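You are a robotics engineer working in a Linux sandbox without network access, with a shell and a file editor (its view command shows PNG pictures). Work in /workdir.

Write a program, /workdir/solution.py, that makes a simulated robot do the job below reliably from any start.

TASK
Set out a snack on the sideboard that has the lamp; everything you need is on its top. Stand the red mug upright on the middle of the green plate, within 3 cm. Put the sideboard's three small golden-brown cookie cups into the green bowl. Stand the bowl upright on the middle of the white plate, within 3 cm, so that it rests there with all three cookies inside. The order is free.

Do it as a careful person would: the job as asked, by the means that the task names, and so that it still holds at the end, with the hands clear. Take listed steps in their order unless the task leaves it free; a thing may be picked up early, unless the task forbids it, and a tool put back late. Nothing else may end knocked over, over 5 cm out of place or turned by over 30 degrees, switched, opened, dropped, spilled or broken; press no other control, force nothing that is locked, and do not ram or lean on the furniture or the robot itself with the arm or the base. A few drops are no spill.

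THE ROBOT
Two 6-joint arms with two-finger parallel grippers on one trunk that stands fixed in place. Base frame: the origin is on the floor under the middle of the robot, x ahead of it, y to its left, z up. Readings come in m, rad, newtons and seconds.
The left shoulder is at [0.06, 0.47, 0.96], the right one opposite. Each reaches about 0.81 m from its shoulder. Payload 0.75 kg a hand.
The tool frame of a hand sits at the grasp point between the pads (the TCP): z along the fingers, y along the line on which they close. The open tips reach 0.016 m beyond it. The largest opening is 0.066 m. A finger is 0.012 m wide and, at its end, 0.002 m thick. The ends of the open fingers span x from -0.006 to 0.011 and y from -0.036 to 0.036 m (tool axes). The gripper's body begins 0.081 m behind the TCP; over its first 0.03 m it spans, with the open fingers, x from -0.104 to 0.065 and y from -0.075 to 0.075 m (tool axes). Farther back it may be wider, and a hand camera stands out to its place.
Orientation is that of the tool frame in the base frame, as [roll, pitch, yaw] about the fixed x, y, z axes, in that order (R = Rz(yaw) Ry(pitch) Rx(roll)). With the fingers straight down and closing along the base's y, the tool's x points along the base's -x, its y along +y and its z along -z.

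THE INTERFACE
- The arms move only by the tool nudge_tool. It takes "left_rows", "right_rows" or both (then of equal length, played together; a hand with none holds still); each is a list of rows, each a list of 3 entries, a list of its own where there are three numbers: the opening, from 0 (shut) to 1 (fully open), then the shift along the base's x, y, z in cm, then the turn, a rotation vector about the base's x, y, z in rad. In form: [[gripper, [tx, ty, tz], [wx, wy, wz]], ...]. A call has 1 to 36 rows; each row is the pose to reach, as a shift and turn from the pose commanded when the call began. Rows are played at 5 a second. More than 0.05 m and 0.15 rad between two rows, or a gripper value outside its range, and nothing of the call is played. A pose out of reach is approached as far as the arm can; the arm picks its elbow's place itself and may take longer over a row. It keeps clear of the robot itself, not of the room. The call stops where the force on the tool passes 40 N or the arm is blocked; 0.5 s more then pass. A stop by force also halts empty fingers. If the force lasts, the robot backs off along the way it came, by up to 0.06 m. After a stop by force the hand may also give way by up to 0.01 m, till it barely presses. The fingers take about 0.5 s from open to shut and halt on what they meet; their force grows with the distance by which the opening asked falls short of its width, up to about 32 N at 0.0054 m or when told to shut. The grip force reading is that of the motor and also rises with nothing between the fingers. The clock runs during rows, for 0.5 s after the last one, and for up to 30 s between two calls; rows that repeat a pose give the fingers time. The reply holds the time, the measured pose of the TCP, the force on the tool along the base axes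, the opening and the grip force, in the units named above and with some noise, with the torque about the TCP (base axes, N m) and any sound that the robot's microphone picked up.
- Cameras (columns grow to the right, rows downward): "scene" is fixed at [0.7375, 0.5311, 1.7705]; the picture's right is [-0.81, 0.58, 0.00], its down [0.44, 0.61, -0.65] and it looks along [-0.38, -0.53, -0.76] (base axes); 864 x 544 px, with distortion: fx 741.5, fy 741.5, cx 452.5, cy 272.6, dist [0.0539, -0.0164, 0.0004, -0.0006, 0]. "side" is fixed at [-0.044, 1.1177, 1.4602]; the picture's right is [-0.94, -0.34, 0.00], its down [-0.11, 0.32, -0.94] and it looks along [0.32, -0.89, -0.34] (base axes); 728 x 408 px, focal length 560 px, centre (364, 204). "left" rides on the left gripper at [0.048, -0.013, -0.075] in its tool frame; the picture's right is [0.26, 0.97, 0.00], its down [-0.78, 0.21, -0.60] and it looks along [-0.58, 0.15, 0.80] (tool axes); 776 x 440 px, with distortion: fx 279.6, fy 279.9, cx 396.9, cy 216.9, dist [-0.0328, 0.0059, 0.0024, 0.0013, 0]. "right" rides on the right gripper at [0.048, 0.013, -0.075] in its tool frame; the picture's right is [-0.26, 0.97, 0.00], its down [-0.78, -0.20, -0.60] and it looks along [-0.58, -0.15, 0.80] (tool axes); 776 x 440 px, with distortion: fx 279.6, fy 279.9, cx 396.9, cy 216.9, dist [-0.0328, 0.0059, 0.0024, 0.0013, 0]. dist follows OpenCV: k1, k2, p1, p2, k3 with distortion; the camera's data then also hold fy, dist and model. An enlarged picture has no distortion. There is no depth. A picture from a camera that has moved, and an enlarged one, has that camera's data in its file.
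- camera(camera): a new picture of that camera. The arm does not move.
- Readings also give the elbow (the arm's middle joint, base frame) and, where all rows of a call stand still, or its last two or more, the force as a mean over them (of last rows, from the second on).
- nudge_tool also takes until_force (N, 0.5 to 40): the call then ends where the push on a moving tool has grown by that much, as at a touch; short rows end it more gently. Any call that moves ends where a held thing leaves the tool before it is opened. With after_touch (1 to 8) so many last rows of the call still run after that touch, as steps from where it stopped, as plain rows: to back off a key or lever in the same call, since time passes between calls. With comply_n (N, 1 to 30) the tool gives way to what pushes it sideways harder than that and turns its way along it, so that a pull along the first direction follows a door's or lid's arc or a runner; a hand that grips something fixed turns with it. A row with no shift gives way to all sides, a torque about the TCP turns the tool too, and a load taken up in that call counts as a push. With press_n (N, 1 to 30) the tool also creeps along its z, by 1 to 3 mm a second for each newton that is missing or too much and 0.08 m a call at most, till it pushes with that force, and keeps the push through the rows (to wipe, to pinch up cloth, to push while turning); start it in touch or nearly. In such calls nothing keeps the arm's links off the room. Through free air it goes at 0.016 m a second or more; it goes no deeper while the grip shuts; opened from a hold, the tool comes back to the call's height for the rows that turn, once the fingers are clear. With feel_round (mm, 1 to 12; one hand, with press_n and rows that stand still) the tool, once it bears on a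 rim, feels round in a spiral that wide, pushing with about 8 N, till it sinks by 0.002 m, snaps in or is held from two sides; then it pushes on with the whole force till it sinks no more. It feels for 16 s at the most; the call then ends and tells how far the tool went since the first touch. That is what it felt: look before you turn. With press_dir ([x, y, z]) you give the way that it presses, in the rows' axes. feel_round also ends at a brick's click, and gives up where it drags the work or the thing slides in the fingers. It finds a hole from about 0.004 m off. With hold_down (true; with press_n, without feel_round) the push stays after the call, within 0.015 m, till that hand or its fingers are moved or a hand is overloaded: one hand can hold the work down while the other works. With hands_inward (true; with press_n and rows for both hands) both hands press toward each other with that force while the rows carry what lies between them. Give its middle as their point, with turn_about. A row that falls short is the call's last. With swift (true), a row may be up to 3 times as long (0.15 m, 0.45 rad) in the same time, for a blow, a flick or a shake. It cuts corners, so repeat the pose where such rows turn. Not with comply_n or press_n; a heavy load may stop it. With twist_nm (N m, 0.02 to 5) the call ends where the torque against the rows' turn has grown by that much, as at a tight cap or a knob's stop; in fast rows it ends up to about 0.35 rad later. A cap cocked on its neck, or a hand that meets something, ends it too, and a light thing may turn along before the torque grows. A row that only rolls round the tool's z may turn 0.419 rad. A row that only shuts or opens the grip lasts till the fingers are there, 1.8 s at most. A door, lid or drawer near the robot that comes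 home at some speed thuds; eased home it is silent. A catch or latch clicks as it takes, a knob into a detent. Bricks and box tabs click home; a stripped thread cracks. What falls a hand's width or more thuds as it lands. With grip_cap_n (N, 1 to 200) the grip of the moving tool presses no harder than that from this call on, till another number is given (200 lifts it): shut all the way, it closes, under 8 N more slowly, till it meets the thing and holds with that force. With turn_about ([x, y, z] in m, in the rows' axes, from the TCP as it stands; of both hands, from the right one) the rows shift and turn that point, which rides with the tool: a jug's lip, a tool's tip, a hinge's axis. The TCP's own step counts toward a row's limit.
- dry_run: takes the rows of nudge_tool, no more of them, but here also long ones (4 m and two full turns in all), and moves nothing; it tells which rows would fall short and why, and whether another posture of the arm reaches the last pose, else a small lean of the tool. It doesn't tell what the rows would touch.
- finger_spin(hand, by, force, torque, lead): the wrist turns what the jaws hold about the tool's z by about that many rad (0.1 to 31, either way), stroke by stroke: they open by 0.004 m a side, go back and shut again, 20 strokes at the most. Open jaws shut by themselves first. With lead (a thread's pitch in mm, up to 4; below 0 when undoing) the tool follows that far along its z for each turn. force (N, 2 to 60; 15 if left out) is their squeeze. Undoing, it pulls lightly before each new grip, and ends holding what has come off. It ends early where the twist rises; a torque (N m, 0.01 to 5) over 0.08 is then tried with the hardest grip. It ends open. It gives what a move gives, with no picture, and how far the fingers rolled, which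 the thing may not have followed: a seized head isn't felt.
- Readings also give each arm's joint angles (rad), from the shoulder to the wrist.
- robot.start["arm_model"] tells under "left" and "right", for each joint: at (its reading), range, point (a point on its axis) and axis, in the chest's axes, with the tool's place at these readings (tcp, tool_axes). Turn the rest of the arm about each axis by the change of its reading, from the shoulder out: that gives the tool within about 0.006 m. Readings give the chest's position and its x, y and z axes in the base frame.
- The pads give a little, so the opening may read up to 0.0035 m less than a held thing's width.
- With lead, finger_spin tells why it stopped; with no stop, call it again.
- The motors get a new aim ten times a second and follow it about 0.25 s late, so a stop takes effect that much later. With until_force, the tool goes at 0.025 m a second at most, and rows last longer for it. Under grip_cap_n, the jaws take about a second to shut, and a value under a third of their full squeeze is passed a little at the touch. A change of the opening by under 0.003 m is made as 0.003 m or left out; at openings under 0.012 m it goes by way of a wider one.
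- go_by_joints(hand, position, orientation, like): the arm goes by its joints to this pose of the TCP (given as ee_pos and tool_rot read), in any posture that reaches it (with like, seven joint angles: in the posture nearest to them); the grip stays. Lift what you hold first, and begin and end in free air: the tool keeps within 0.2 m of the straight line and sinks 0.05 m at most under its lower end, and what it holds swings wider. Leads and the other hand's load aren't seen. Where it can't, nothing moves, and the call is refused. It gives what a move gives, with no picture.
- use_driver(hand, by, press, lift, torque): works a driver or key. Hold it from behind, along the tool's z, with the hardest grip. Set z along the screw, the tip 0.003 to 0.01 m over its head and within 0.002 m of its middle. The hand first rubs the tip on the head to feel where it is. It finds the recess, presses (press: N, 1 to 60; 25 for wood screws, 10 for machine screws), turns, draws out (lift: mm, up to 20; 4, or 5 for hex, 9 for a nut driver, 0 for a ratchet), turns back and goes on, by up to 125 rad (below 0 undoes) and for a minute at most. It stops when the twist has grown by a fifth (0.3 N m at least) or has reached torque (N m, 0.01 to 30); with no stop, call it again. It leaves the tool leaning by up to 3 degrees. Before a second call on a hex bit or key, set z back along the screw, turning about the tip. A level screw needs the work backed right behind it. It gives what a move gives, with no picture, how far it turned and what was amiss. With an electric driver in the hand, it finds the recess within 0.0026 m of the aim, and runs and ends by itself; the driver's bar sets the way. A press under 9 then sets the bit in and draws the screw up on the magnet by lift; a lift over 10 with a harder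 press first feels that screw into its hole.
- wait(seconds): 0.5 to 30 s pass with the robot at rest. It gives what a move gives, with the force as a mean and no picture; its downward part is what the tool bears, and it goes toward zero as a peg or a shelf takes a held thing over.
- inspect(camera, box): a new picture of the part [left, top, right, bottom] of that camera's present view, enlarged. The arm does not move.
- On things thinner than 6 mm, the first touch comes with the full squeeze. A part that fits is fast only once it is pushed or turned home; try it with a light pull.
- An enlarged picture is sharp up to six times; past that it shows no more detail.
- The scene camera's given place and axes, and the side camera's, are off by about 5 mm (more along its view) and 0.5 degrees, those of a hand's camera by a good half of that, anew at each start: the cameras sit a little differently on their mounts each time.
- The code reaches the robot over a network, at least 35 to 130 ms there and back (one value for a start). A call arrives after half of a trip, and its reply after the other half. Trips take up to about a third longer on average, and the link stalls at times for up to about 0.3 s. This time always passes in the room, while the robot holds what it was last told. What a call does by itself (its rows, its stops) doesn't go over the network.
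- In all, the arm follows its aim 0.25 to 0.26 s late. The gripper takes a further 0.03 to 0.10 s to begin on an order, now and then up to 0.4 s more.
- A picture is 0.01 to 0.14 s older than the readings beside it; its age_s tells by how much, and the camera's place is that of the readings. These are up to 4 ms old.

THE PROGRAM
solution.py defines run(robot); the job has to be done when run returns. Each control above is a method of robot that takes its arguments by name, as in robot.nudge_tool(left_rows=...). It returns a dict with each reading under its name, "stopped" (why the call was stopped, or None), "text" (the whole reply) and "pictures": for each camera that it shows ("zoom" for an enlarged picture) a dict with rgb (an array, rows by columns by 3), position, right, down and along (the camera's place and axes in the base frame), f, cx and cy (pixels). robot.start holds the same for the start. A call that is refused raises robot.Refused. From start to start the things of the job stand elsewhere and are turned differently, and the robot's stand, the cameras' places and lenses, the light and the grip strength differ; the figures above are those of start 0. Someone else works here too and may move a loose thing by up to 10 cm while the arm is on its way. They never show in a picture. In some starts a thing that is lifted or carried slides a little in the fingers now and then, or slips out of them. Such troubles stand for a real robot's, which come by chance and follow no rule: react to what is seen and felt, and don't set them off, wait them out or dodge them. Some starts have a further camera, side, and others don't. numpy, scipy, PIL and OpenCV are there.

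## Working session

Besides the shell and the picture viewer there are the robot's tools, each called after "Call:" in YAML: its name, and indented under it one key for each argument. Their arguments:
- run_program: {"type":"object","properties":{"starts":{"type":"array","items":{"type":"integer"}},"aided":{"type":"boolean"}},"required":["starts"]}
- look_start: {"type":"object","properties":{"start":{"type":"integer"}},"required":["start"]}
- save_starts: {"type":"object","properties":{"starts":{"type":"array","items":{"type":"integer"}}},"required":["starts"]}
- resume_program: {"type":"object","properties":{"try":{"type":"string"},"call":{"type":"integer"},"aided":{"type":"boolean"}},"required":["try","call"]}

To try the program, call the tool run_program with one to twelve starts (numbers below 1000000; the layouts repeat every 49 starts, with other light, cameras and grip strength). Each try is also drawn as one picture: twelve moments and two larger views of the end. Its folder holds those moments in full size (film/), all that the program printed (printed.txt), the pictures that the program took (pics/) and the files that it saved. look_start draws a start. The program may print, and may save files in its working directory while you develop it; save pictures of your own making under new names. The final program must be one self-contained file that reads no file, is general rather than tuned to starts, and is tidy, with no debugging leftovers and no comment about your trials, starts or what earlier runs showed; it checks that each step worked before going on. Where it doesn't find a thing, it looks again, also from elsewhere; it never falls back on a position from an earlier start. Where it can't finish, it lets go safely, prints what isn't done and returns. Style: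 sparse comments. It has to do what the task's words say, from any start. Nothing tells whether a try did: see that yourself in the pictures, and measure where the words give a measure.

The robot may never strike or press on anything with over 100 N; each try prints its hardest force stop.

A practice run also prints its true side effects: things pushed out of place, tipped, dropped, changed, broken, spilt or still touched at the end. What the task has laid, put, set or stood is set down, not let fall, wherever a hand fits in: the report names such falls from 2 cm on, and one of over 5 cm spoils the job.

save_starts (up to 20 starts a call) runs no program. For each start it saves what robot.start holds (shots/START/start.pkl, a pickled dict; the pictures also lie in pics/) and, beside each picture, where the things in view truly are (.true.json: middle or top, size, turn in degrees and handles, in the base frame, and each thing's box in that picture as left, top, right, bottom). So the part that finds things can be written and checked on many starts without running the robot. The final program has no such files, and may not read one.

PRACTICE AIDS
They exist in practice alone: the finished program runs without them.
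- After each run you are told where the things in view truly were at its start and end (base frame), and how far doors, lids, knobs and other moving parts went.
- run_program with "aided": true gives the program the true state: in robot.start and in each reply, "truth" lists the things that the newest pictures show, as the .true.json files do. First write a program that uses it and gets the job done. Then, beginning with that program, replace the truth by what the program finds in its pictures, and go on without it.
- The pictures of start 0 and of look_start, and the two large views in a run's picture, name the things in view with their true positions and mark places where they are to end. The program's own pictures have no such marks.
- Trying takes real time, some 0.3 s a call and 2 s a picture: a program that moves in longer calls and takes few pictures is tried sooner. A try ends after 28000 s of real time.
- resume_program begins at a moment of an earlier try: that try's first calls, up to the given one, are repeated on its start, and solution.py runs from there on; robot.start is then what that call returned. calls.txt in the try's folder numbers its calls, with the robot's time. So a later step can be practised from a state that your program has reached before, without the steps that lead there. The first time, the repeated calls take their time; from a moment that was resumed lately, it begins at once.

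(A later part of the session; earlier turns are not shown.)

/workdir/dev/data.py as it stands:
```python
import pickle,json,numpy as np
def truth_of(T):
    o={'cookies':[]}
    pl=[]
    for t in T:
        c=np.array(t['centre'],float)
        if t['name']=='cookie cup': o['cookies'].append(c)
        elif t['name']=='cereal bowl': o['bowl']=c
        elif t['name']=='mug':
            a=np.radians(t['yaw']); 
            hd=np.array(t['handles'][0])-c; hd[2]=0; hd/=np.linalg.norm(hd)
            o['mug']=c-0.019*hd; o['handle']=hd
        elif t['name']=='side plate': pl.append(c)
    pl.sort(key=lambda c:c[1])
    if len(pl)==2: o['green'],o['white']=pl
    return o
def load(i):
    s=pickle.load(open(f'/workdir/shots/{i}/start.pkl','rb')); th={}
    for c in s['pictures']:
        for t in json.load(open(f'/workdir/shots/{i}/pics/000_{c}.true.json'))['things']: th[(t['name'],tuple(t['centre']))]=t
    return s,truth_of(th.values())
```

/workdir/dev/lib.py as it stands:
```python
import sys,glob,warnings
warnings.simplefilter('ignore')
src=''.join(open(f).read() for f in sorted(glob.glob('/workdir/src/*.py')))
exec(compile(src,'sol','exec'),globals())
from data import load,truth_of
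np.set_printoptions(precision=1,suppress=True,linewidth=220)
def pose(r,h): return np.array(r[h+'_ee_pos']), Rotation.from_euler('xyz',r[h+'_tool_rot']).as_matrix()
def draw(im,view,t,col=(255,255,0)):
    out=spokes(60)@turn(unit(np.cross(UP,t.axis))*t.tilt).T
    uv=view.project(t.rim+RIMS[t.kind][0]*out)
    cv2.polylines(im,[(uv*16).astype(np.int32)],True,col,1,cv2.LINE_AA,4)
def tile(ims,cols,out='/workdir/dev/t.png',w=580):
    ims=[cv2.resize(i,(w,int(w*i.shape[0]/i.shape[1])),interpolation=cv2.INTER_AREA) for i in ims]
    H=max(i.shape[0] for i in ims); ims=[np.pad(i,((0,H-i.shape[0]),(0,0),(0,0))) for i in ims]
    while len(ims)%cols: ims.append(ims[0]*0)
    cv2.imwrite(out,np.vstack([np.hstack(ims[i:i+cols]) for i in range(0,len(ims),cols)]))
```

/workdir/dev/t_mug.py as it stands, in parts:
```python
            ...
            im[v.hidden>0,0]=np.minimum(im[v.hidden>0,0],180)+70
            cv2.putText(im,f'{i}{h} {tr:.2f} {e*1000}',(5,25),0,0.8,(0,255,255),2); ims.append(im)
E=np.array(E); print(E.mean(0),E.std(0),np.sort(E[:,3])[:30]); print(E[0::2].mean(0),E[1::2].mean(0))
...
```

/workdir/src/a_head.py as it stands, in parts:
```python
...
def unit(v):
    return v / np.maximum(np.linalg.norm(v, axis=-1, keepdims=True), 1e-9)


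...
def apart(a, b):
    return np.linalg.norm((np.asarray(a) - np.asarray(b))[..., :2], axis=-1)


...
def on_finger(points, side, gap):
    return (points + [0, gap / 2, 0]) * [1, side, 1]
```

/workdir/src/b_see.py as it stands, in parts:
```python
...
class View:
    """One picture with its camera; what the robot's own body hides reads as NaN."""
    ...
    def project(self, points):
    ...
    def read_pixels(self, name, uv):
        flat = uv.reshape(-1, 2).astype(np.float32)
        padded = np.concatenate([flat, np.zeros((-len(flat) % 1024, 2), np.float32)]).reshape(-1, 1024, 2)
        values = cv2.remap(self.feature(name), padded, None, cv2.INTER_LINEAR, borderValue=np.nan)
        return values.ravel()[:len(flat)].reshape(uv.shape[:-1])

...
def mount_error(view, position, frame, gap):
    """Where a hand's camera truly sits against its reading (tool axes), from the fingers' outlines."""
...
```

View /workdir/start0/pics/000_scene.png

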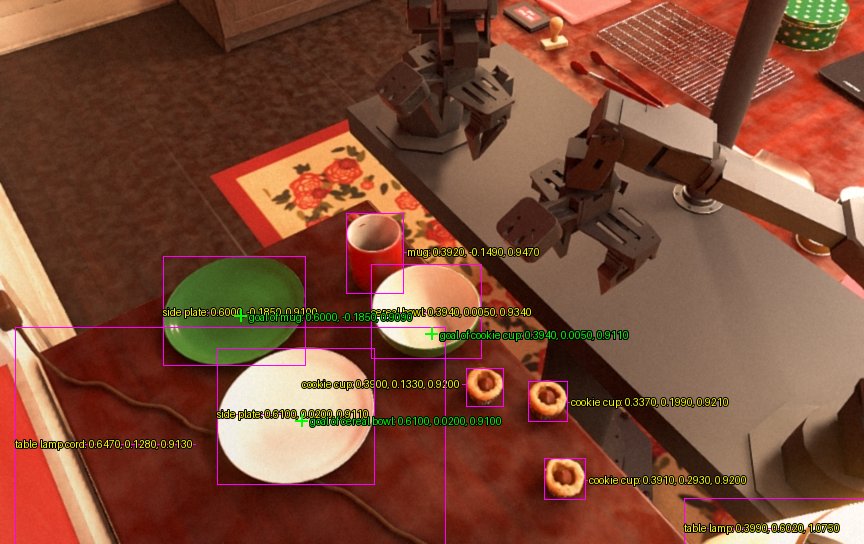

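View /workdir/start0/pics/000_left.png

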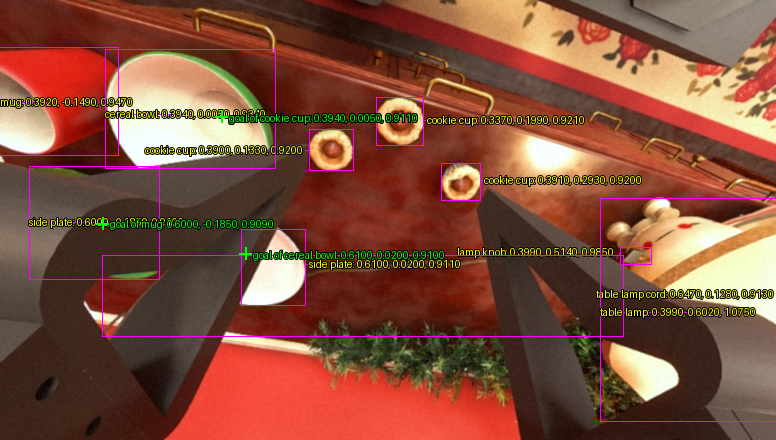

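```bash
cd /workdir; cat runs/005_start0/solution.py; cat runs/005_start0/printed.txt | cut -c1-200 | head -120
```

```text
import numpy as np, pickle, time
from scipy.spatial.transform import Rotation as Rot
LOG=[]
SH={'left':np.array([0.06,0.47,0.96]),'right':np.array([0.06,-0.47,0.96])}
def pose(r,h): return np.array(r[h+'_ee_pos']), Rot.from_euler('xyz',r[h+'_tool_rot'])
def run(robot):
  try: run2(robot)
  finally: pickle.dump(LOG,open('log.pkl','wb'))
def run2(robot):
    r=robot.start; G={'left':1.0,'right':1.0}; TR={}
    def rec(tag,x):
        LOG.append((tag,x)); return x
    def cam(c,tag=''):
        x=rec('cam '+tag,robot.camera(camera=c)); x['last']=r; return x
    def zoom(c,P,rad,tag=''):
        p=robot.start['pictures'][c]; q=(np.array(P)-p['position'])@np.array([p['right'],p['down'],p['along']]).T
        u=p['f']*q[:2]/q[2]+[p['cx'],p['cy']]; w=p['f']*rad/q[2]
        H,W=p['rgb'].shape[:2]
        return rec('zoom '+tag,robot.inspect(camera=c,box=[int(max(0,u[0]-w*1.5)),int(max(0,u[1]-w)),int(min(W,u[0]+w*1.5)),int(min(H,u[1]+w))]))
    def move(h,p,R,g=None,step=0.025,tag='',**kw):
        nonlocal r
        if g is not None: G[h]=g
        p0,R0=pose(r,h)
        d=np.array(p)-p0; w=(R*R0.inv()).as_rotvec()
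        n=int(max(2,np.ceil(np.linalg.norm(d)/step),np.ceil(np.linalg.norm(w)/0.09)))
        rows=[[G[h],list(d*100*(i+1)/n),list(w*(i+1)/n)] for i in range(n)]
        r=rec('move',robot.nudge_tool(**{h+'_rows':rows},**kw))
        p1,R1=pose(r,h)
        print(f"{r['time_s']:.1f}",tag,'err',np.round((p1-p)*1000,1),np.round(np.degrees((R1*R.inv()).as_rotvec()),1),'F',r[h+'_contact_force'],'gap',r[h+'_finger_gap'],r[h+'_gripper_force'],r['stopped'] or '')
    def grip(h,g,n=3,**kw):
        nonlocal r
        G[h]=g
        r=rec('grip',robot.nudge_tool(**{h+'_rows':[[g,[0,0,0],[0,0,0]]]*n},**kw))
        print(f"{r['time_s']:.1f}",'grip',g,'gap',r[h+'_finger_gap'],r[h+'_gripper_force'],r['stopped'] or '')
    def azi(h,p): return np.arctan2(p[1]-SH[h][1],p[0]-SH[h][0])
    def ori(h,p,tilt=0,roll=0):
        return Rot.from_euler('z',azi(h,p))*Rot.from_euler('y',-tilt)*Rot.from_euler('z',roll)*Rot.from_euler('y',np.pi)
    def show(names):
        for t in cam('scene')['truth']:
            if t['name'] in names: print('   TRUE',t['name'],t['centre'],t['tilt'],t['foot_top_z'])
    T=r['truth']
    ck=sorted([np.array(t['centre']) for t in T if t['name']=='cookie cup'],key=lambda c:-c[1])
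    mug=np.array([t['centre'] for t in T if t['name']=='mug'][0])+[0,0.019,0]
    bowl=np.array([t['centre'] for t in T if t['name']=='cereal bowl'][0])
    gp,wp=sorted([np.array(t['centre']) for t in T if t['name']=='side plate'],key=lambda c:c[1])
    Z=np.array([0,0,1.])
    move('right',[0.3,-0.47,1.15],ori('right',[0.3,-0.47]))
    zoom('side',bowl,0.07,'bowl'); zoom('side',ck[0],0.04,'cookie')
    h='left'
    a0=azi(h,bowl)
    for c,da,cap in zip(ck,(0,2.09,-2.09),(4,4,4)):
        roll={0:0,2.09:-1.05,-2.09:1.05}[da]
        spot=bowl+0.03*np.array([np.cos(a0+da),np.sin(a0+da),0])
        c=c.copy(); c[2]=0.931
        R=ori(h,c,0.1,0)
        move(h,c+0.09*Z,R,1.0,tag='hover'); cam(h,'hover')
        move(h,c+0.04*Z,R,tag='near');move(h,c+0.035*Z,R,tag='near'); cam(h,'near')
        move(h,c,R,step=0.012,tag='down'); cam(h,'down')
        grip(h,0,5,grip_cap_n=cap); cam(h,'shut')
        if da==0: zoom('side',c+0.04*Z,0.1,'held');zoom('scene',c+0.04*Z,0.1,'held')
        move(h,c+0.09*Z,R,step=0.02,tag='lift'); cam(h,'lift'); show(['cookie cup'])
        R=ori(h,spot,0.3,roll)
        spot[2]=1.02
        move(h,spot,R,tag='over');move(h,spot,R,tag='over'); cam(h,'over')
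        spot[2]=0.975; move(h,spot,R,step=0.015,tag='in')
        spot[2]=0.952; move(h,spot,R,step=0.01,tag='in'); cam(h,'in'); show(['cookie cup'])
        grip(h,0.88,3); cam(h,'open')
        spot[2]=1.03; move(h,spot,R,tag='out'); cam(h,'out'); show(['cookie cup','cereal bowl'])
    # bowl
    t=0.40
    u=np.array([np.cos(a0),np.sin(a0),0])
    g=bowl-0.0685*u; g[2]=0.955
    R=ori(h,bowl,t,np.pi/2); zt=R.as_matrix()[:,2]
    move(h,g-0.08*zt,R,0.5,tag='bowl hover',grip_cap_n=200);move(h,g-0.07*zt,R); cam(h,'bowl hover')
    move(h,g-0.04*zt,R); cam(h,'bowl near')
    move(h,g,R,step=0.01); cam(h,'bowl down')
    grip(h,0,4); cam(h,'bowl shut'); show(['cereal bowl'])
    move(h,g+0.05*Z,R,step=0.01); cam(h,'bowl lift'); show(['cereal bowl']);zoom('side',g+0.04*Z,0.12,'held')
    a1=azi(h,wp); u=np.array([np.cos(a1),np.sin(a1),0]); g2=wp-0.0685*u; g2[2]=0.955+0.01
    R=ori(h,wp,t,np.pi/2); zt=R.as_matrix()[:,2]
    move(h,g2+0.04*Z,R,step=0.015); move(h,g2+0.025*Z,R); cam(h,'bowl over'); show(['cereal bowl'])
    move(h,g2,R,step=0.005); show(['cereal bowl'])
    grip(h,0.45,3); show(['cereal bowl'])
    move(h,g2-0.08*zt,R); cam(h,'bowl out'); show(['cereal bowl','cookie cup'])
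    move(h,[0.32,0.25,1.12],ori(h,[0.32,0.25]))
    for o in (1,0.75,0.5,0.25,0):
        grip(h,o); cam(h,f'open {o}')
    h='right'; t=0.5
    a0=azi(h,mug); v=np.array([-np.sin(a0),np.cos(a0),0]); g=mug+0.037*v; g[2]=0.98
    R=ori(h,g,t); zt=R.as_matrix()[:,2]
    move(h,g-0.08*zt,R,0.55,tag='mug hover'); move(h,g-0.07*zt,R); cam(h,'mug hover')
    move(h,g-0.04*zt,R); cam(h,'mug near')
    move(h,g,R,step=0.01); cam(h,'mug down')
    grip(h,0,4); cam(h,'mug shut'); show(['mug'])
    move(h,g+0.05*Z,R,step=0.01); cam(h,'mug lift'); show(['mug']);zoom('scene',g,0.12,'held')
    a1=azi(h,gp); v=np.array([-np.sin(a1),np.cos(a1),0]); g2=gp+0.037*v; g2[2]=0.989
    R=ori(h,g2,t); zt=R.as_matrix()[:,2]
    move(h,g2+0.04*Z,R,step=0.015); move(h,g2+0.025*Z,R); cam(h,'mug over'); show(['mug'])
    move(h,g2,R,step=0.005); show(['mug'])
    grip(h,0.45,3); show(['mug'])
    move(h,g2-0.08*zt,R); cam(h,'mug out'); show(['mug'])
    move('right',[0.3,-0.40,1.15],ori('right',[0.3,-0.40]))
    for o in (1,0.75,0.5,0.25,0):
        grip(h,o); cam(h,f'open {o}')
    zoom('scene',(gp+wp)/2,0.15,'end')
3.9  err [ 3.1 -1.7  2.6] [0.9 0.5 0.1] F [12.7, 0.4, 7.3] gap 0.0661 0.0 
6.3 hover err [-1.  -0.2 -0.1] [-0.1  0.8  0.1] F [12.0, -6.9, 6.8] gap 0.0661 0.1 
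7.4 near err [-0.8  1.7  9.1] [-0.7 -0.7  0.1] F [3.0, -1.4, 6.6] gap 0.0661 0.1 
8.4 near err [ 0.4  0.8 -2. ] [-0.1 -0.3 -0.4] F [2.8, -0.2, 6.4] gap 0.0661 0.0 
9.7 down err [1.4 0.2 0.8] [ 0.1 -0.   0.2] F [4.2, -0.9, 7.1] gap 0.0661 0.1 
12.8 grip 0 gap 0.0444 5.5 
14.7 lift err [ -2.6   0.1 -16.9] [ 0.9  2.1 -0.2] F [-1.0, 0.4, -8.9] gap 0.0444 5.9 
   TRUE cookie cup [0.39, 0.133, 0.92] 0 [0.9, 0.94]
   TRUE cookie cup [0.337, 0.199, 0.921] 0 [0.9, 0.942]
   TRUE cookie cup [0.388, 0.293, 0.995] 2 [0.974, 1.016]
18.4 over err [ 3.9 -0.   8.1] [-1.  -0.6  0.4] F [2.6, -3.6, 4.8] gap 0.0444 6.1 
19.6 over err [ 0.2 -0.7 -1.1] [ 0. -0.  0.] F [1.3, -1.0, 1.4] gap 0.0444 6.1 
20.9 in err [ -1.    0.2 -19.2] [1.6 1.  0. ] F [20.2, -28.3, 4.7] gap 0.0444 5.9 
21.9 in err [-0.9 -0.3  0.6] [ 0.1 -0.  -0.2] F [20.2, -28.2, 3.9] gap 0.0444 5.7 
   TRUE cookie cup [0.39, 0.133, 0.92] 0 [0.9, 0.94]
   TRUE cookie cup [0.337, 0.199, 0.921] 0 [0.9, 0.942]
   TRUE cookie cup [0.412, -0.02, 0.944] 12 [0.918, 0.97]
23.4 grip 0.88 gap 0.0583 0.1 
24.9 out err [-0.4 -1.4 19.2] [-1.5 -1.2 -0.4] F [-7.1, 10.8, -3.8] gap 0.0583 0.0 
   TRUE cookie cup [0.39, 0.133, 0.92] 0 [0.9, 0.94]
   TRUE cereal bowl [0.394, 0.005, 0.934] 0 [0.9, 0.968]
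   TRUE cookie cup [0.337, 0.199, 0.921] 0 [0.9, 0.942]
   TRUE cookie cup [0.391, -0.002, 0.928] 74 [0.891, 0.966]
27.8 hover err [ 1.5 -3.4 -0.4] [ 0.1  0.2 -0. ] F [11.0, -12.7, 2.8] gap 0.0661 0.1 
28.9 near err [-2.2  3.8  8.4] [-0.2 -0.3 -0. ] F [5.7, -6.7, 6.0] gap 0.0661 0.1 
29.9 near err [0.6 1.9 3. ] [-0.7 -0.8 -0. ] F [1.7, -3.0, 7.8] gap 0.0661 0.0 
31.4 down err [0.8 0.6 0.9] [-0.2 -0.1  0.4] F [2.9, -3.2, 7.6] gap 0.0661 0.1 
34.5 grip 0 gap 0.0438 6.0 
36.1 lift err [ -0.1   0.4 -16.3] [1.6 1.8 0. ] F [-1.2, 1.7, -10.7] gap 0.0438 5.2 
   TRUE cookie cup [0.39, 0.133, 0.92] 0 [0.9, 0.94]
   TRUE cookie cup [0.337, 0.199, 0.997] 2 [0.975, 1.019]
   TRUE cookie cup [0.391, -0.002, 0.928] 74 [0.891, 0.966]
39.8 over err [0.5 1.8 7.8] [-1.3  1.6 -0.4] F [-15.1, 20.1, -7.3] gap 0.0438 5.7 
40.8 over err [ 0.4 -2.1  3.6] [-0.2 -0.1 -0.7] F [-4.8, 6.4, 0.2] gap 0.0438 5.3 
42.3 in err [-0.8 -0.9 -3.4] [ 0.1  0.3 -0.2] F [7.3, -9.6, 5.1] gap 0.0438 5.5 
43.2 in err [ 0.8 -0.2  4.4] [-0.2 -0.4  0.4] F [5.2, -5.9, 6.6] gap 0.0438 5.3 
   TRUE cookie cup [0.39, 0.133, 0.92] 0 [0.9, 0.94]
   TRUE cookie cup [0.409, 0.031, 0.949] 16 [0.92, 0.978]
   TRUE cookie cup [0.39, -0.006, 0.928] 74 [0.891, 0.966]
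45.3 grip 0.88 gap 0.0577 0.0 
46.5 out err [ -1.5   0.1 -12.3] [0.6 0.7 0.1] F [-9.6, 12.5, -8.8] gap 0.0577 0.1 
   TRUE cookie cup [0.39, 0.133, 0.92] 0 [0.9, 0.94]
   TRUE cereal bowl [0.395, 0.007, 0.934] 0 [0.9, 0.968]
   TRUE cookie cup [0.405, 0.03, 0.937] 24 [0.906, 0.968]
   TRUE cookie cup [0.386, -0.01, 0.929] 74 [0.893, 0.965]
50.0 hover err [ 3.4 -5.  -0.9] [ 2.1 -0.5 -0.5] F [15.6, -16.8, 4.3] gap 0.0658 0.1 
51.1 near err [-1.   3.5 -0.6] [0.3 0.4 0.4] F [14.7, -16.0, 3.4] gap 0.0658 0.1 
52.1 near err [0.8 1.7 4.2] [-0.4 -0.3  0.4] F [10.1, -8.4, 3.2] gap 0.0658 0.0 
53.6 down err [-1.5  0.  13. ] [-1.4 -1.3 -0.1] F [2.3, -2.9, 5.1] gap 0.0658 0.0 
56.7 grip 0 gap 0.0452 5.0 
58.2 lift err [ -1.1  -0.4 -13. ] [ 1.   1.1 -0.1] F [-7.9, 6.3, -7.8] gap 0.0455 5.4 
   TRUE cookie cup [0.389, 0.133, 0.987] 3 [0.966, 1.009]
   TRUE cookie cup [0.405, 0.03, 0.937] 24 [0.906, 0.968]
   TRUE cookie cup [0.386, -0.01, 0.929] 74 [0.893, 0.965]
61.0 over err [0.1 3.4 9. ] [ 1.4 -0.7  0.2] F [-11.8, 21.3, -8.5] gap 0.0455 5.1 
62.0 over err [ 1.3 -3.   3.4] [-0.3 -1.   0.3] F [3.9, -8.3, 7.7] gap 0.0452 5.4 
63.5 in err [-2.4 -1.3 -3.2] [-0.   0.4  0.3] F [5.4, -11.4, 7.2] gap 0.0452 4.6 
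64.5 in err [-2.6 -2.   4.2] [-0.7 -0.2 -0.5] F [4.6, -11.7, 9.6] gap 0.0447 3.2 
   TRUE cookie cup [0.37, -0.001, 0.941] 74 [0.904, 0.979]
   TRUE cookie cup [0.397, 0.031, 0.932] 75 [0.895, 0.969]
   TRUE cookie cup [0.414, -0.002, 0.931] 67 [0.894, 0.967]
66.4 grip 0.88 gap 0.0577 0.1 
67.7 out err [ 3.   4.9 -9.6] [0.7 0.6 0.2] F [-11.2, 16.2, -8.4] gap 0.0577 0.0 
   TRUE cookie cup [0.364, 0.003, 0.938] 78 [0.901, 0.975]
   TRUE cereal bowl [0.394, 0.007, 0.934] 0 [0.9, 0.968]
   TRUE cookie cup [0.393, 0.031, 0.93] 81 [0.894, 0.967]
   TRUE cookie cup [0.409, -0.004, 0.93] 70 [0.894, 0.966]
69.9 bowl hover err [ 2.5 -4.4 -3.1] [ 1.4  0.2 -0.1] F [10.6, -15.9, 4.2] gap 0.0328 0.1 
70.9  err [-0.4  0.6  0.7] [ 0.4 -0.2  0.3] F [10.6, -15.7, 4.0] gap 0.0328 0.1 
72.0  err [-2.5  2.5 15.7] [-2.  -0.9  0.4] F [2.0, -3.5, 7.7] gap 0.0328 0.0 
73.9  err [-1.2  2.3 -6.1] [ 0.7  0.5 -0.5] F [-7.3, 9.9, -0.1] gap 0.0328 0.1 
75.6 grip 0 gap 0.0099 32.2 
   TRUE cereal bowl [0.394, 0.008, 0.934] 0 [0.9, 0.968]
77.6  err [  1.6   0.5 -25.7] [ 2.3  1.6 -0.1] F [-2.4, 3.7, -13.0] gap 0.0099 32.4 
   TRUE cereal bowl [0.396, 0.006, 0.963] 2 [0.925, 1.0]
81.3  err [-7.2 -3.2 11.6] [-0.8 -1.2 -0.5] F [-11.4, 9.4, -5.3] gap 0.0099 32.8 
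82.3  err [ -0.6  -1.3 -14.7] [ 1.   0.8 -0. ] F [-3.3, 3.2, -7.4] gap 0.0099 32.3 
   TRUE cereal bowl [0.611, 0.02, 0.96] 1 [0.925, 0.995]
83.8  err [-0.8  1.5 -7.5] [1.3 1.4 0.3] F [-28.1, 23.8, -10.7] gap 0.0099 32.3 stopped in row 3 (left hand): the force on the tool passed its limit at 40 N (the readings are from after the stop); the
   TRUE cereal bowl [0.611, 0.022, 0.942] 1 [0.906, 0.977]
85.2 grip 0.45 gap 0.0299 0.1 
   TRUE cereal bowl [0.609, 0.023, 0.941] 1 [0.906, 0.976]
86.8  err [  3.9  -3.6 -15.5] [ 0.6  0.6 -0. ] F [26.5, -21.6, 7.6] gap 0.0299 0.0 
   TRUE cookie cup [0.582, 0.009, 0.944] 79 [0.907, 0.981]
   TRUE cereal bowl [0.609, 0.023, 0.941] 1 [0.906, 0.976]
   TRUE cookie cup [0.603, 0.045, 0.937] 80 [0.901, 0.974]
   TRUE cookie cup [0.626, 0.015, 0.937] 70 [0.902, 0.972]
91.4  err [ 3.4 -2.1 19.4] [-1.2  2.8  0.5] F [13.1, -10.7, 9.1] gap 0.0299 0.0 
93.6 grip 1 gap 0.0658 0.1 
95.1 grip 0.75 gap 0.0499 0.0 
96.6 grip 0.5 gap 0.0328 0.0 
98.1 grip 0.25 gap 0.0168 0.1 
99.6 grip 0 gap 0.0 25.0 
103.4 mug hover err [-2.5 -5.3 -2. ] [-0.4  0.5 -0.6] F [-7.2, -11.2, -3.0] gap 0.036 0.1 
104.5  err [-0.7  0.4 -0.1] [-0.2 -0.2  0.2] F [-8.1, -9.7, -2.8] gap 0.036 0.0 
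105.5  err [1.1 3.5 5.8] [ 0.6 -0.6  0.4] F [-0.9, 0.3, 6.3] gap 0.036 0.1 
107.3  err [-0.5  0.5 -1.5] [ 0.2  0.2 -0.2] F [-0.3, 1.6, 6.0] gap 0.036 0.1 
109.0 grip 0 gap 0.0075 31.7 
   TRUE mug [0.391, -0.148, 0.948] 1 [0.899, 0.997]
111.0  err [ -0.1   0.1 -25. ] [-2.   1.9 -0.3] F [0.3, 0.3, -12.3] gap 0.0072 31.6 
   TRUE mug [0.393, -0.151, 0.977] 4 [0.926, 1.029]
115.0  err [-0.   1.4 12.7] [ 0.4 -1.4  0.6] F [-23.9, -13.9, -11.6] gap 0.0072 32.6 
116.0  err [-0.5 -0.5  1.5] [ 0.1 -0.2  0. ] F [5.6, 3.8, 4.2] gap 0.0072 32.1 
   TRUE mug [0.594, -0.204, 0.987] 4 [0.935, 1.038]
118.0  err [ 1.1 -0.3  3.4] [ 0.1 -0.2 -0.5] F [2.7, 1.6, 3.0] gap 0.007 32.1 
   TRUE mug [0.595, -0.203, 0.964] 4 [0.912, 1.015]
119.5 grip 0.45 gap 0.0302 0.0 
   TRUE mug [0.598, -0.206, 0.954] 0 [0.906, 1.001]
121.0  err [  6.    2.6 -16.6] [-0.8  1.  -0.2] F [20.8, 12.4, 3.9] gap 0.0302 0.0 
   TRUE mug [0.598, -0.206, 0.954] 0 [0.906, 1.001]
124.8  err [-0.2  0.1 21.1] [ 0.7 -1.6  0.6] F [11.2, 5.0, 8.5] gap 0.0302 0.1 
126.2 grip 1 gap 0.0661 0.0 
127.7 grip 0.75 gap 0.0499 0.1 
129.2 grip 0.5 gap 0.0331 0.1 
130.6 grip 0.25 gap 0.0171 0.1 
132.1 grip 0 gap 0.0 25.2 
```

View /workdir/runs/005_start0/film.png

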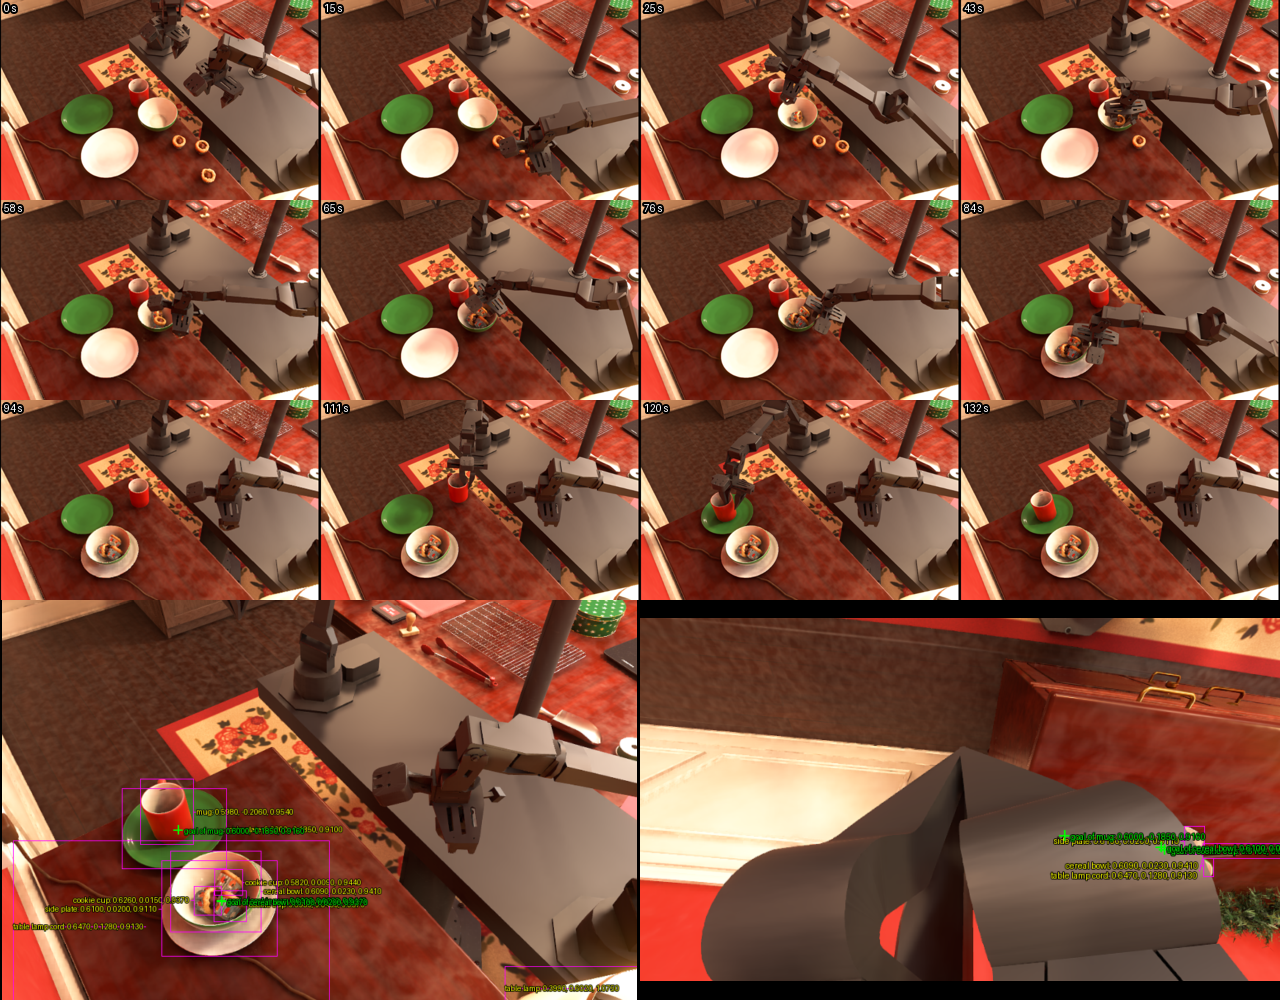

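```bash
cd /workdir/dev; cat > t_geo.py <<'E'
from lib import *
import json
S={'left':np.array([0.06,0.47]),'right':np.array([0.06,-0.47])}
def seg(p,a,b):
    t=np.clip((p-a)[:2]@(b-a)[:2]/apart(a,b)**2,0,1); return apart(p,a+t*(b-a))
rows=[]
for i in range(40):
    s,T=load(i); lamp=None
    for c in s['pictures']:
        for t in json.load(open(f'/workdir/shots/{i}/pics/000_{c}.true.json'))['things']:
            if t['name']=='table lamp': lamp=np.array(t['centre'])
    d=lambda p,h: np.linalg.norm(p[:2]-S[h])
    rows.append([d(T['bowl'],'left'),d(T['white'],'left'),d(T['mug'],'right'),d(T['green'],'right'),min(d(c,'left') for c in T['cookies']),
      min(apart(c,lamp) for c in T['cookies']) if lamp is not None else np.nan, apart(T['mug'],T['bowl']),seg(T['mug'],T['bowl'],T['white']),seg(T['bowl'],T['mug'],T['green']),apart(T['white'],T['green']),apart(T['bowl'],T['white']),apart(T['bowl'],T['green']),apart(T['mug'],T['green']),s['chest position'][2]])
R=np.array(rows)*1000
for n,c in zip('bowlL whiteL mugR greenR cookieL cookie-lamp mug-bowl mug-bowlpath bowl-mugpath w-g b-w b-g m-g chest'.split(),R.T): print(n,np.nanpercentile(c,[0,10,50,90,100]))
print(s['arm_model']['left']); print(s.keys())
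E
python3 t_geo.py; cd ..; python3 - <<'E'
import pickle,cv2,numpy as np,sys
sys.path.insert(0,'dev')
L=pickle.load(open('runs/005_start0/log.pkl','rb'))
ims=[]
for tag,r in L:
    if tag.startswith('cam ') and tag[4:] in('over','bowl hover','bowl near','bowl lift','bowl over','mug hover','mug lift','mug over','out','hover'):
        im=list(r['pictures'].values())[0]['rgb'][:,:,::-1].copy(); cv2.putText(im,tag,(5,25),0,0.9,(0,255,255),2); ims.append(cv2.resize(im,(480,272),interpolation=cv2.INTER_AREA))
ims=ims[:16]
while len(ims)%4: ims.append(ims[0]*0)
cv2.imwrite('dev/t.png',np.vstack([np.hstack(ims[i:i+4]) for i in range(0,len(ims),4)]))
E
```

```text
bowlL [440.  513.2 528.9 598.2 617. ]
whiteL [583.1 640.3 640.3 710.6 710.6]
mugR [381.4 400.3 434.6 478.  558.4]
greenR [553.3 593.6 593.6 637.4 663.2]
cookieL [249.2 287.5 332.  380.  426.2]
cookie-lamp [309.1 310.2 314.8 322.8 324.9]
mug-bowl [135.  145.1 176.2 212.8 226. ]
mug-bowlpath [135.  145.1 175.8 212.7 226. ]
bowl-mugpath [135.  144.8 170.6 209.9 219.7]
w-g [205.2 205.2 205.2 207.  227. ]
b-w [181.1 181.1 215.1 240.  247.1]
b-g [236.9 249.2 260.6 277.3 298.5]
m-g [150.2 173.2 215.4 254.6 259. ]
chest [959.9 959.9 960.  960.2 960.2]
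{'at': [0.86324, 0.09495, 0.0, 1.1301, 0.0007, 1.92667, 0.86202], 'range': [[-3.05433, 3.05433], [-1.81514, 1.22173], [0.0, 0.0], [0.03491, 3.10669], [-3.05433, 3.05433], [-1.8326, 2.19911], [-3.05433, 3.05433]], 'point': [[0.06, 0.47, -0.048], [0.06, 0.47, 0.0], [0.06, 0.47, 0.0], [0.117, 0.4033, 0.293], [0.2393, 0.2604, 0.3608], [0.3005, 0.1889, 0.3947], [0.2997, 0.1896, 0.2899]], 'axis': [[0.0, 0.0, -1.0], [0.7599, 0.65, 0.0], [0.0, 0.0, 0.0], [0.7599, 0.65, 0.0], [-0.6116, 0.7149, -0.3389], [0.7601, 0.6498, -0.0007], [0.0072, -0.0073, 0.9999]], 'slides': [False, False, False, False, False, False, False], 'tcp': [0.2991, 0.1903, 0.1949], 'tool_axes': [[-1.0, 0.0005, 0.0064], [0.0006, 1.0, 0.0073], [-0.0064, 0.0073, -1.0]]}
dict_keys(['stopped', 'text', 'time_s', 'left_ee_pos', 'left_tool_rot', 'left_contact_force', 'left_torque', 'left_finger_gap', 'left_gripper_force', 'left_joint angles', 'left_elbow', 'right_ee_pos', 'right_tool_rot', 'right_contact_force', 'right_torque', 'right_finger_gap', 'right_gripper_force', 'right_joint angles', 'right_elbow', 'chest position', 'chest axes', 'pictures', 'arm_model'])
```

View /workdir/dev/t.png

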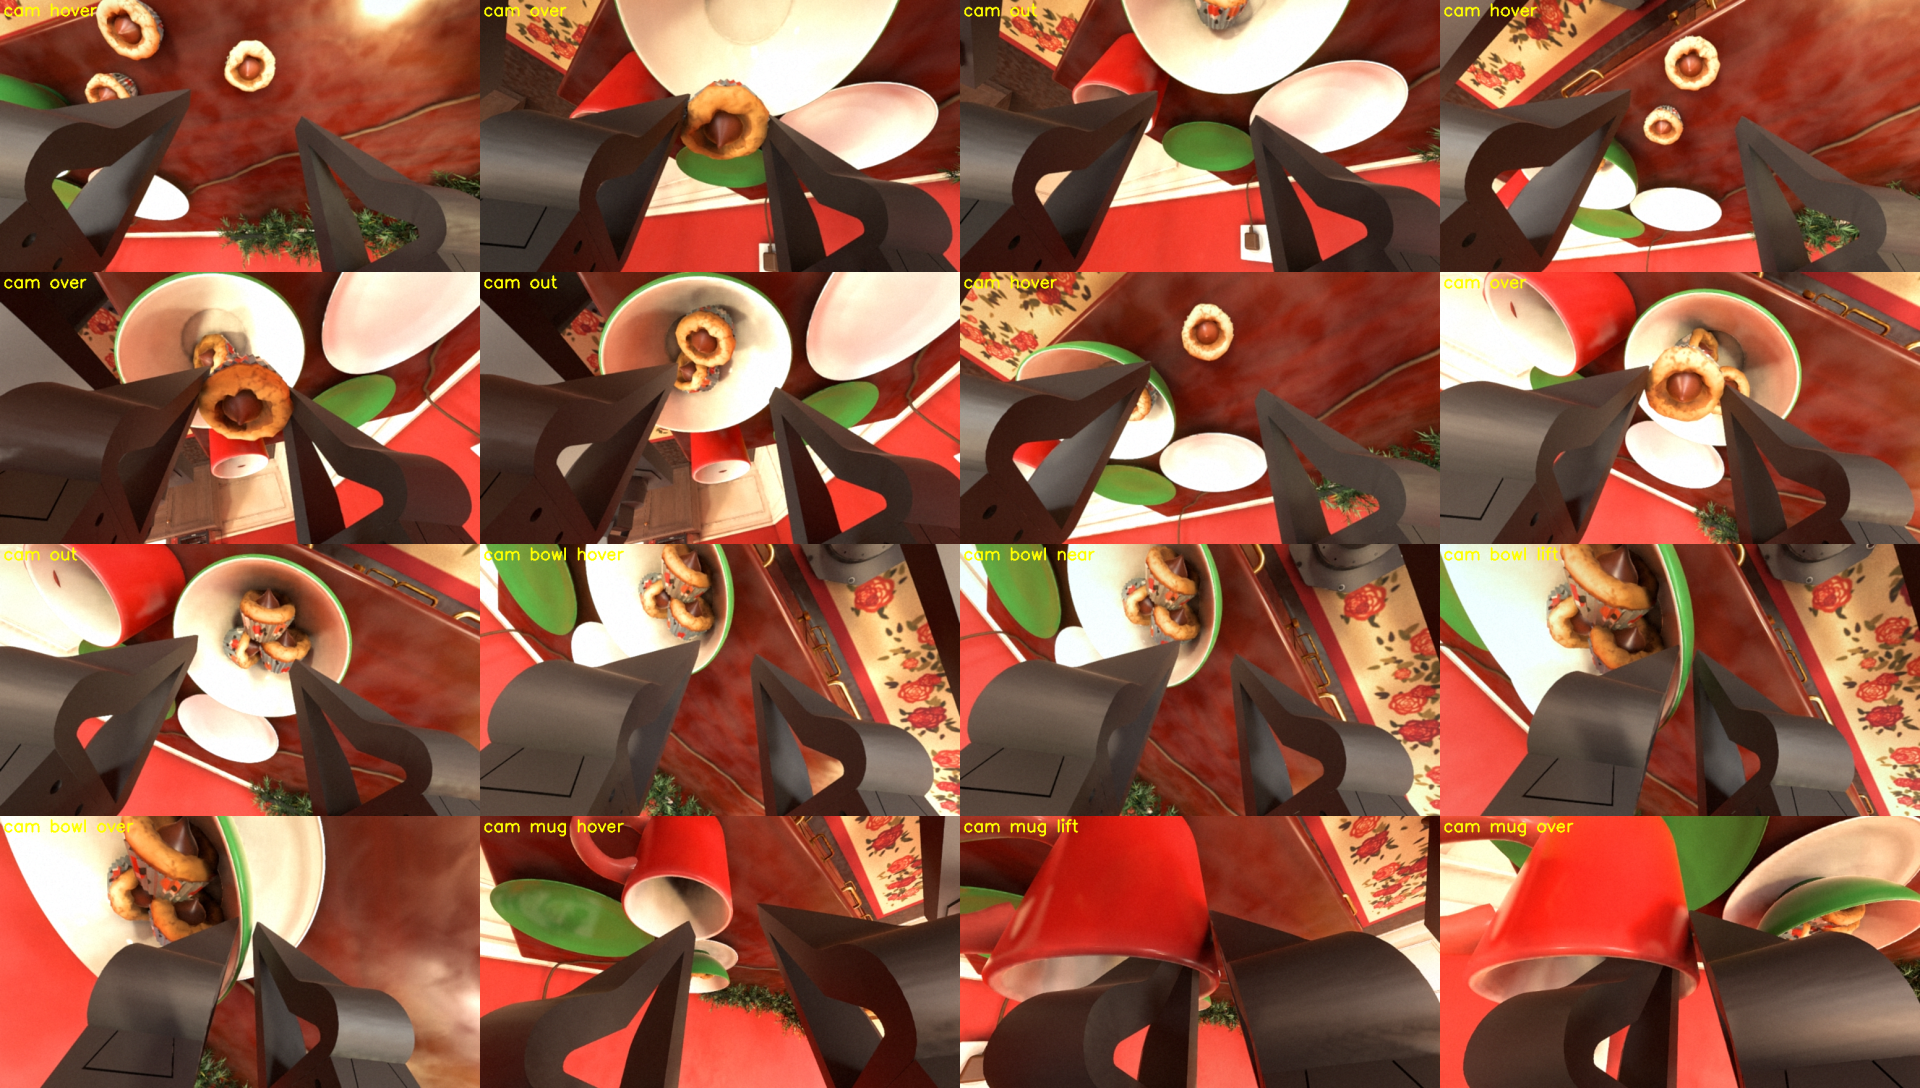

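```bash
cd /workdir/dev; cat > t_mount.py <<'E'
from lib import *
import lib
D=[]
for i in range(0,40):
    s,T=load(i)
    for h in ('left','right'):
        p,R=pose(s,h)
        if h=='right' and p[1]<-0.3: continue
        D.append((i,h,s['pictures'][h],p,R,s[h+'_finger_gap']))
print(len(D))
for x in (-0.010,-0.012,-0.014,-0.016,-0.018):
    lib.FINGER_OUTLINE[3]=[x,0,-0.05]
    E=np.array([np.r_[(r:=mount_error(View(pic),p,R,g))[0]*1000,r[1]*100] for i,h,pic,p,R,g in D[:30]])
    print(x,np.median(E,0),E.std(0))
E
python3 t_mount.py
```

```text
62
-0.01 [-3.  -0.9 -2.3 78.8] [2.4 1.8 3.7 6.4]
-0.012 [-3.  -1.  -1.9 78.8] [2.5 1.9 3.4 4.5]
-0.014 [-2.8 -1.1 -2.1 81.1] [2.3 2.  3.2 5.1]
-0.016 [-3.  -0.7 -1.6 84.8] [2.3 2.  3.  4.9]
-0.018 [-3.7 -0.7 -0.8 84.8] [2.4 1.9 3.  4.3]
```

```bash
cd /workdir/dev; cat > t_mount2.py <<'E'
from lib import *
import lib
lib.FINGER_OUTLINE[3]=[-0.017,0,-0.05]
ims=[]
for i,h in ((1,'left'),(2,'left'),(0,'right'),(7,'left')):
    s,T=load(i); p,R=pose(s,h); gap=s[h+'_finger_gap']; pic=s['pictures'][h]
    e,tr=mount_error(View(pic),p,R,gap); v=View(pic,R@e)
    im=(255*(pic['rgb'][:,:,::-1]/255)**0.6).astype(np.uint8); im=cv2.resize(im,None,fx=2,fy=2,interpolation=cv2.INTER_CUBIC)
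    for side in (-1,1):
        c=on_finger(lib.FINGER_OUTLINE,side,gap)
        for a in range(3):
            for u in v.project(p+(c[a]+np.linspace(0,1,15)[:,None]*(c[a+1]-c[a]))@R.T): cv2.circle(im,tuple((u*2+.5).astype(int)),2,(255,255,0),-1)
    im=im[240:880,240:1340].copy(); cv2.putText(im,f'{i}{h} {tr:.2f} {e*1000}',(5,25),0,0.8,(0,255,255),2); ims.append(im)
tile(ims,2,w=900)
E
python3 t_mount2.py
```

```text
(no output)
```

View /workdir/dev/t.png

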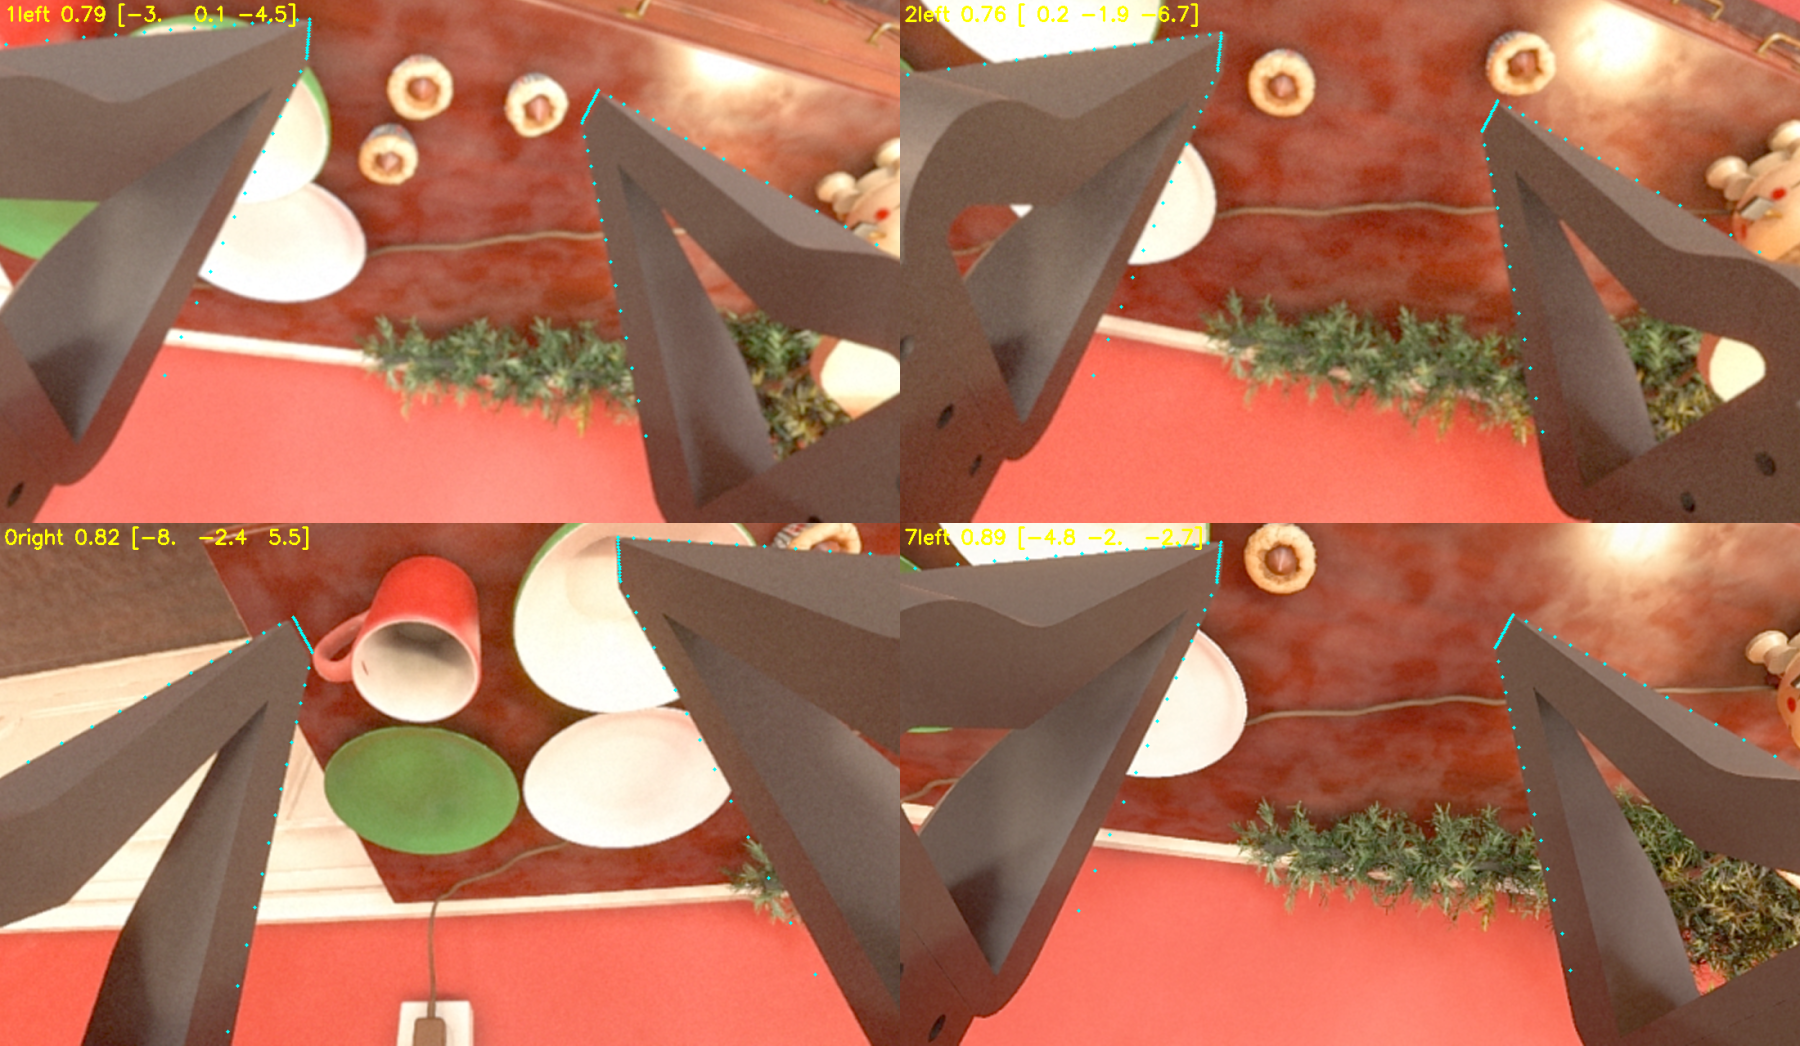

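```bash
cd /workdir/dev; cat > t_mount3.py <<'E'
from lib import *
import lib
from scipy.sparse import lil_matrix
D=[]
for i in range(0,40):
    s,T=load(i)
    for h in ('left','right'):
        p,R=pose(s,h)
        if h=='right' and p[1]<-0.3: continue
        D.append((View(s['pictures'][h]),p,R,s[h+'_finger_gap']))
O=np.array([[0.0148, 0.0241, -0.0355], [0.0051, 0, 0.0155], [-0.0041, 0, 0.0155], [-0.016, 0.0, -0.05]])
lib.FINGER_OUTLINE[:]=O
SH=np.array([mount_error(v,p,R,g)[0] for v,p,R,g in D])
def pts(O,gap):
    P=[];Tn=[];I=[]
    for side in (-1,1):
        c=on_finger(O,side,gap)
        for a,b,sh in ((1,0,np.linspace(0.06,0.8,14)),(1,2,np.linspace(0.25,0.75,5)),(2,3,np.linspace(0.06,0.9,14))):
            P.append(c[a]+sh[:,None]*(c[b]-c[a])); Tn.append(np.tile(unit(c[b]-c[a]),(len(sh),1))); I.append(np.tile(c.mean(0),(len(sh),1)))
    return [np.concatenate(x) for x in (P,Tn,I)]
O0=O.copy()
for width in (12,8,4,3):
    ED=[]
    for (v,p,R,g),s in zip(D,SH):
        P,Tn,I=pts(O,g); P=p+(P-s)@R.T; I=p+(I-s)@R.T; uv=v.project(P)
        n=unit(v.project(P+0.001*Tn@R.T)-uv)[:,::-1]*[1,-1]; n*=np.sign(np.sum(n*(uv-v.project(I)),1))[:,None]
        st=np.arange(-width-2,width+2.01,0.5); pr=v.read_pixels('finger',uv[:,None]+st[:,None]*n[:,None]); f=np.nan_to_num(pr[:,:-8]-pr[:,8:]); b=f.argmax(1)
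        ED.append((uv+st[4:-4][b][:,None]*n,n,f.max(1)>0.5))
    def res(x):
        O=x[:12].reshape(4,3); S=x[12:].reshape(-1,3); out=[]
        for (v,p,R,g),s,(e,n,ok) in zip(D,S,ED):
            r=np.sum((v.project(p+(pts(O,g)[0]-s)@R.T)-e)*n,1)*ok
            out.append(np.r_[0.5*np.sign(r)*np.sqrt(np.log1p(r*r)),s/0.003])
        return np.r_[np.concatenate(out),((O-O0)/[[.02,.02,.001],[.02,.02,.002],[.02,.02,.002],[.02,.02,.001]]).ravel()]
    sp=lil_matrix((69*len(D)+12,12+3*len(D))); sp[:,:12]=1
    for k in range(len(D)): sp[69*k:69*k+69,12+3*k:15+3*k]=1
    r=least_squares(res,np.r_[O.ravel(),SH.ravel()],jac_sparsity=sp,x_scale=0.001,max_nfev=30)
    O=r.x[:12].reshape(4,3); SH=r.x[12:].reshape(-1,3)
    print(r.cost,O.ravel()*1000,SH.mean(0)*1000,SH.std(0)*1000)
E
python3 t_mount3.py
```

```text
357.10444615769836 [ 20.3  19.6 -35.4  10.   -0.7  14.3   0.1  -0.7  14.  -20.1   3.9 -50.1] [-0.  -0.3  0.1] [2.2 1.9 3. ]
323.1751139878935 [ 20.3  19.6 -35.5  10.   -0.7  14.2   0.   -0.7  14.  -21.4   4.7 -50. ] [-0.  -0.3  0.1] [2.2 1.9 3. ]
295.6990829061608 [ 20.4  19.3 -35.5  10.   -0.7  14.2   0.1  -0.8  13.9 -21.6   4.8 -50. ] [-0.  -0.3  0.1] [2.2 1.9 3. ]
285.3621120446007 [ 20.4  19.3 -35.5   9.9  -0.7  14.3   0.1  -0.8  13.9 -21.8   4.9 -50. ] [-0.  -0.3  0.1] [2.2 1.9 3. ]
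```

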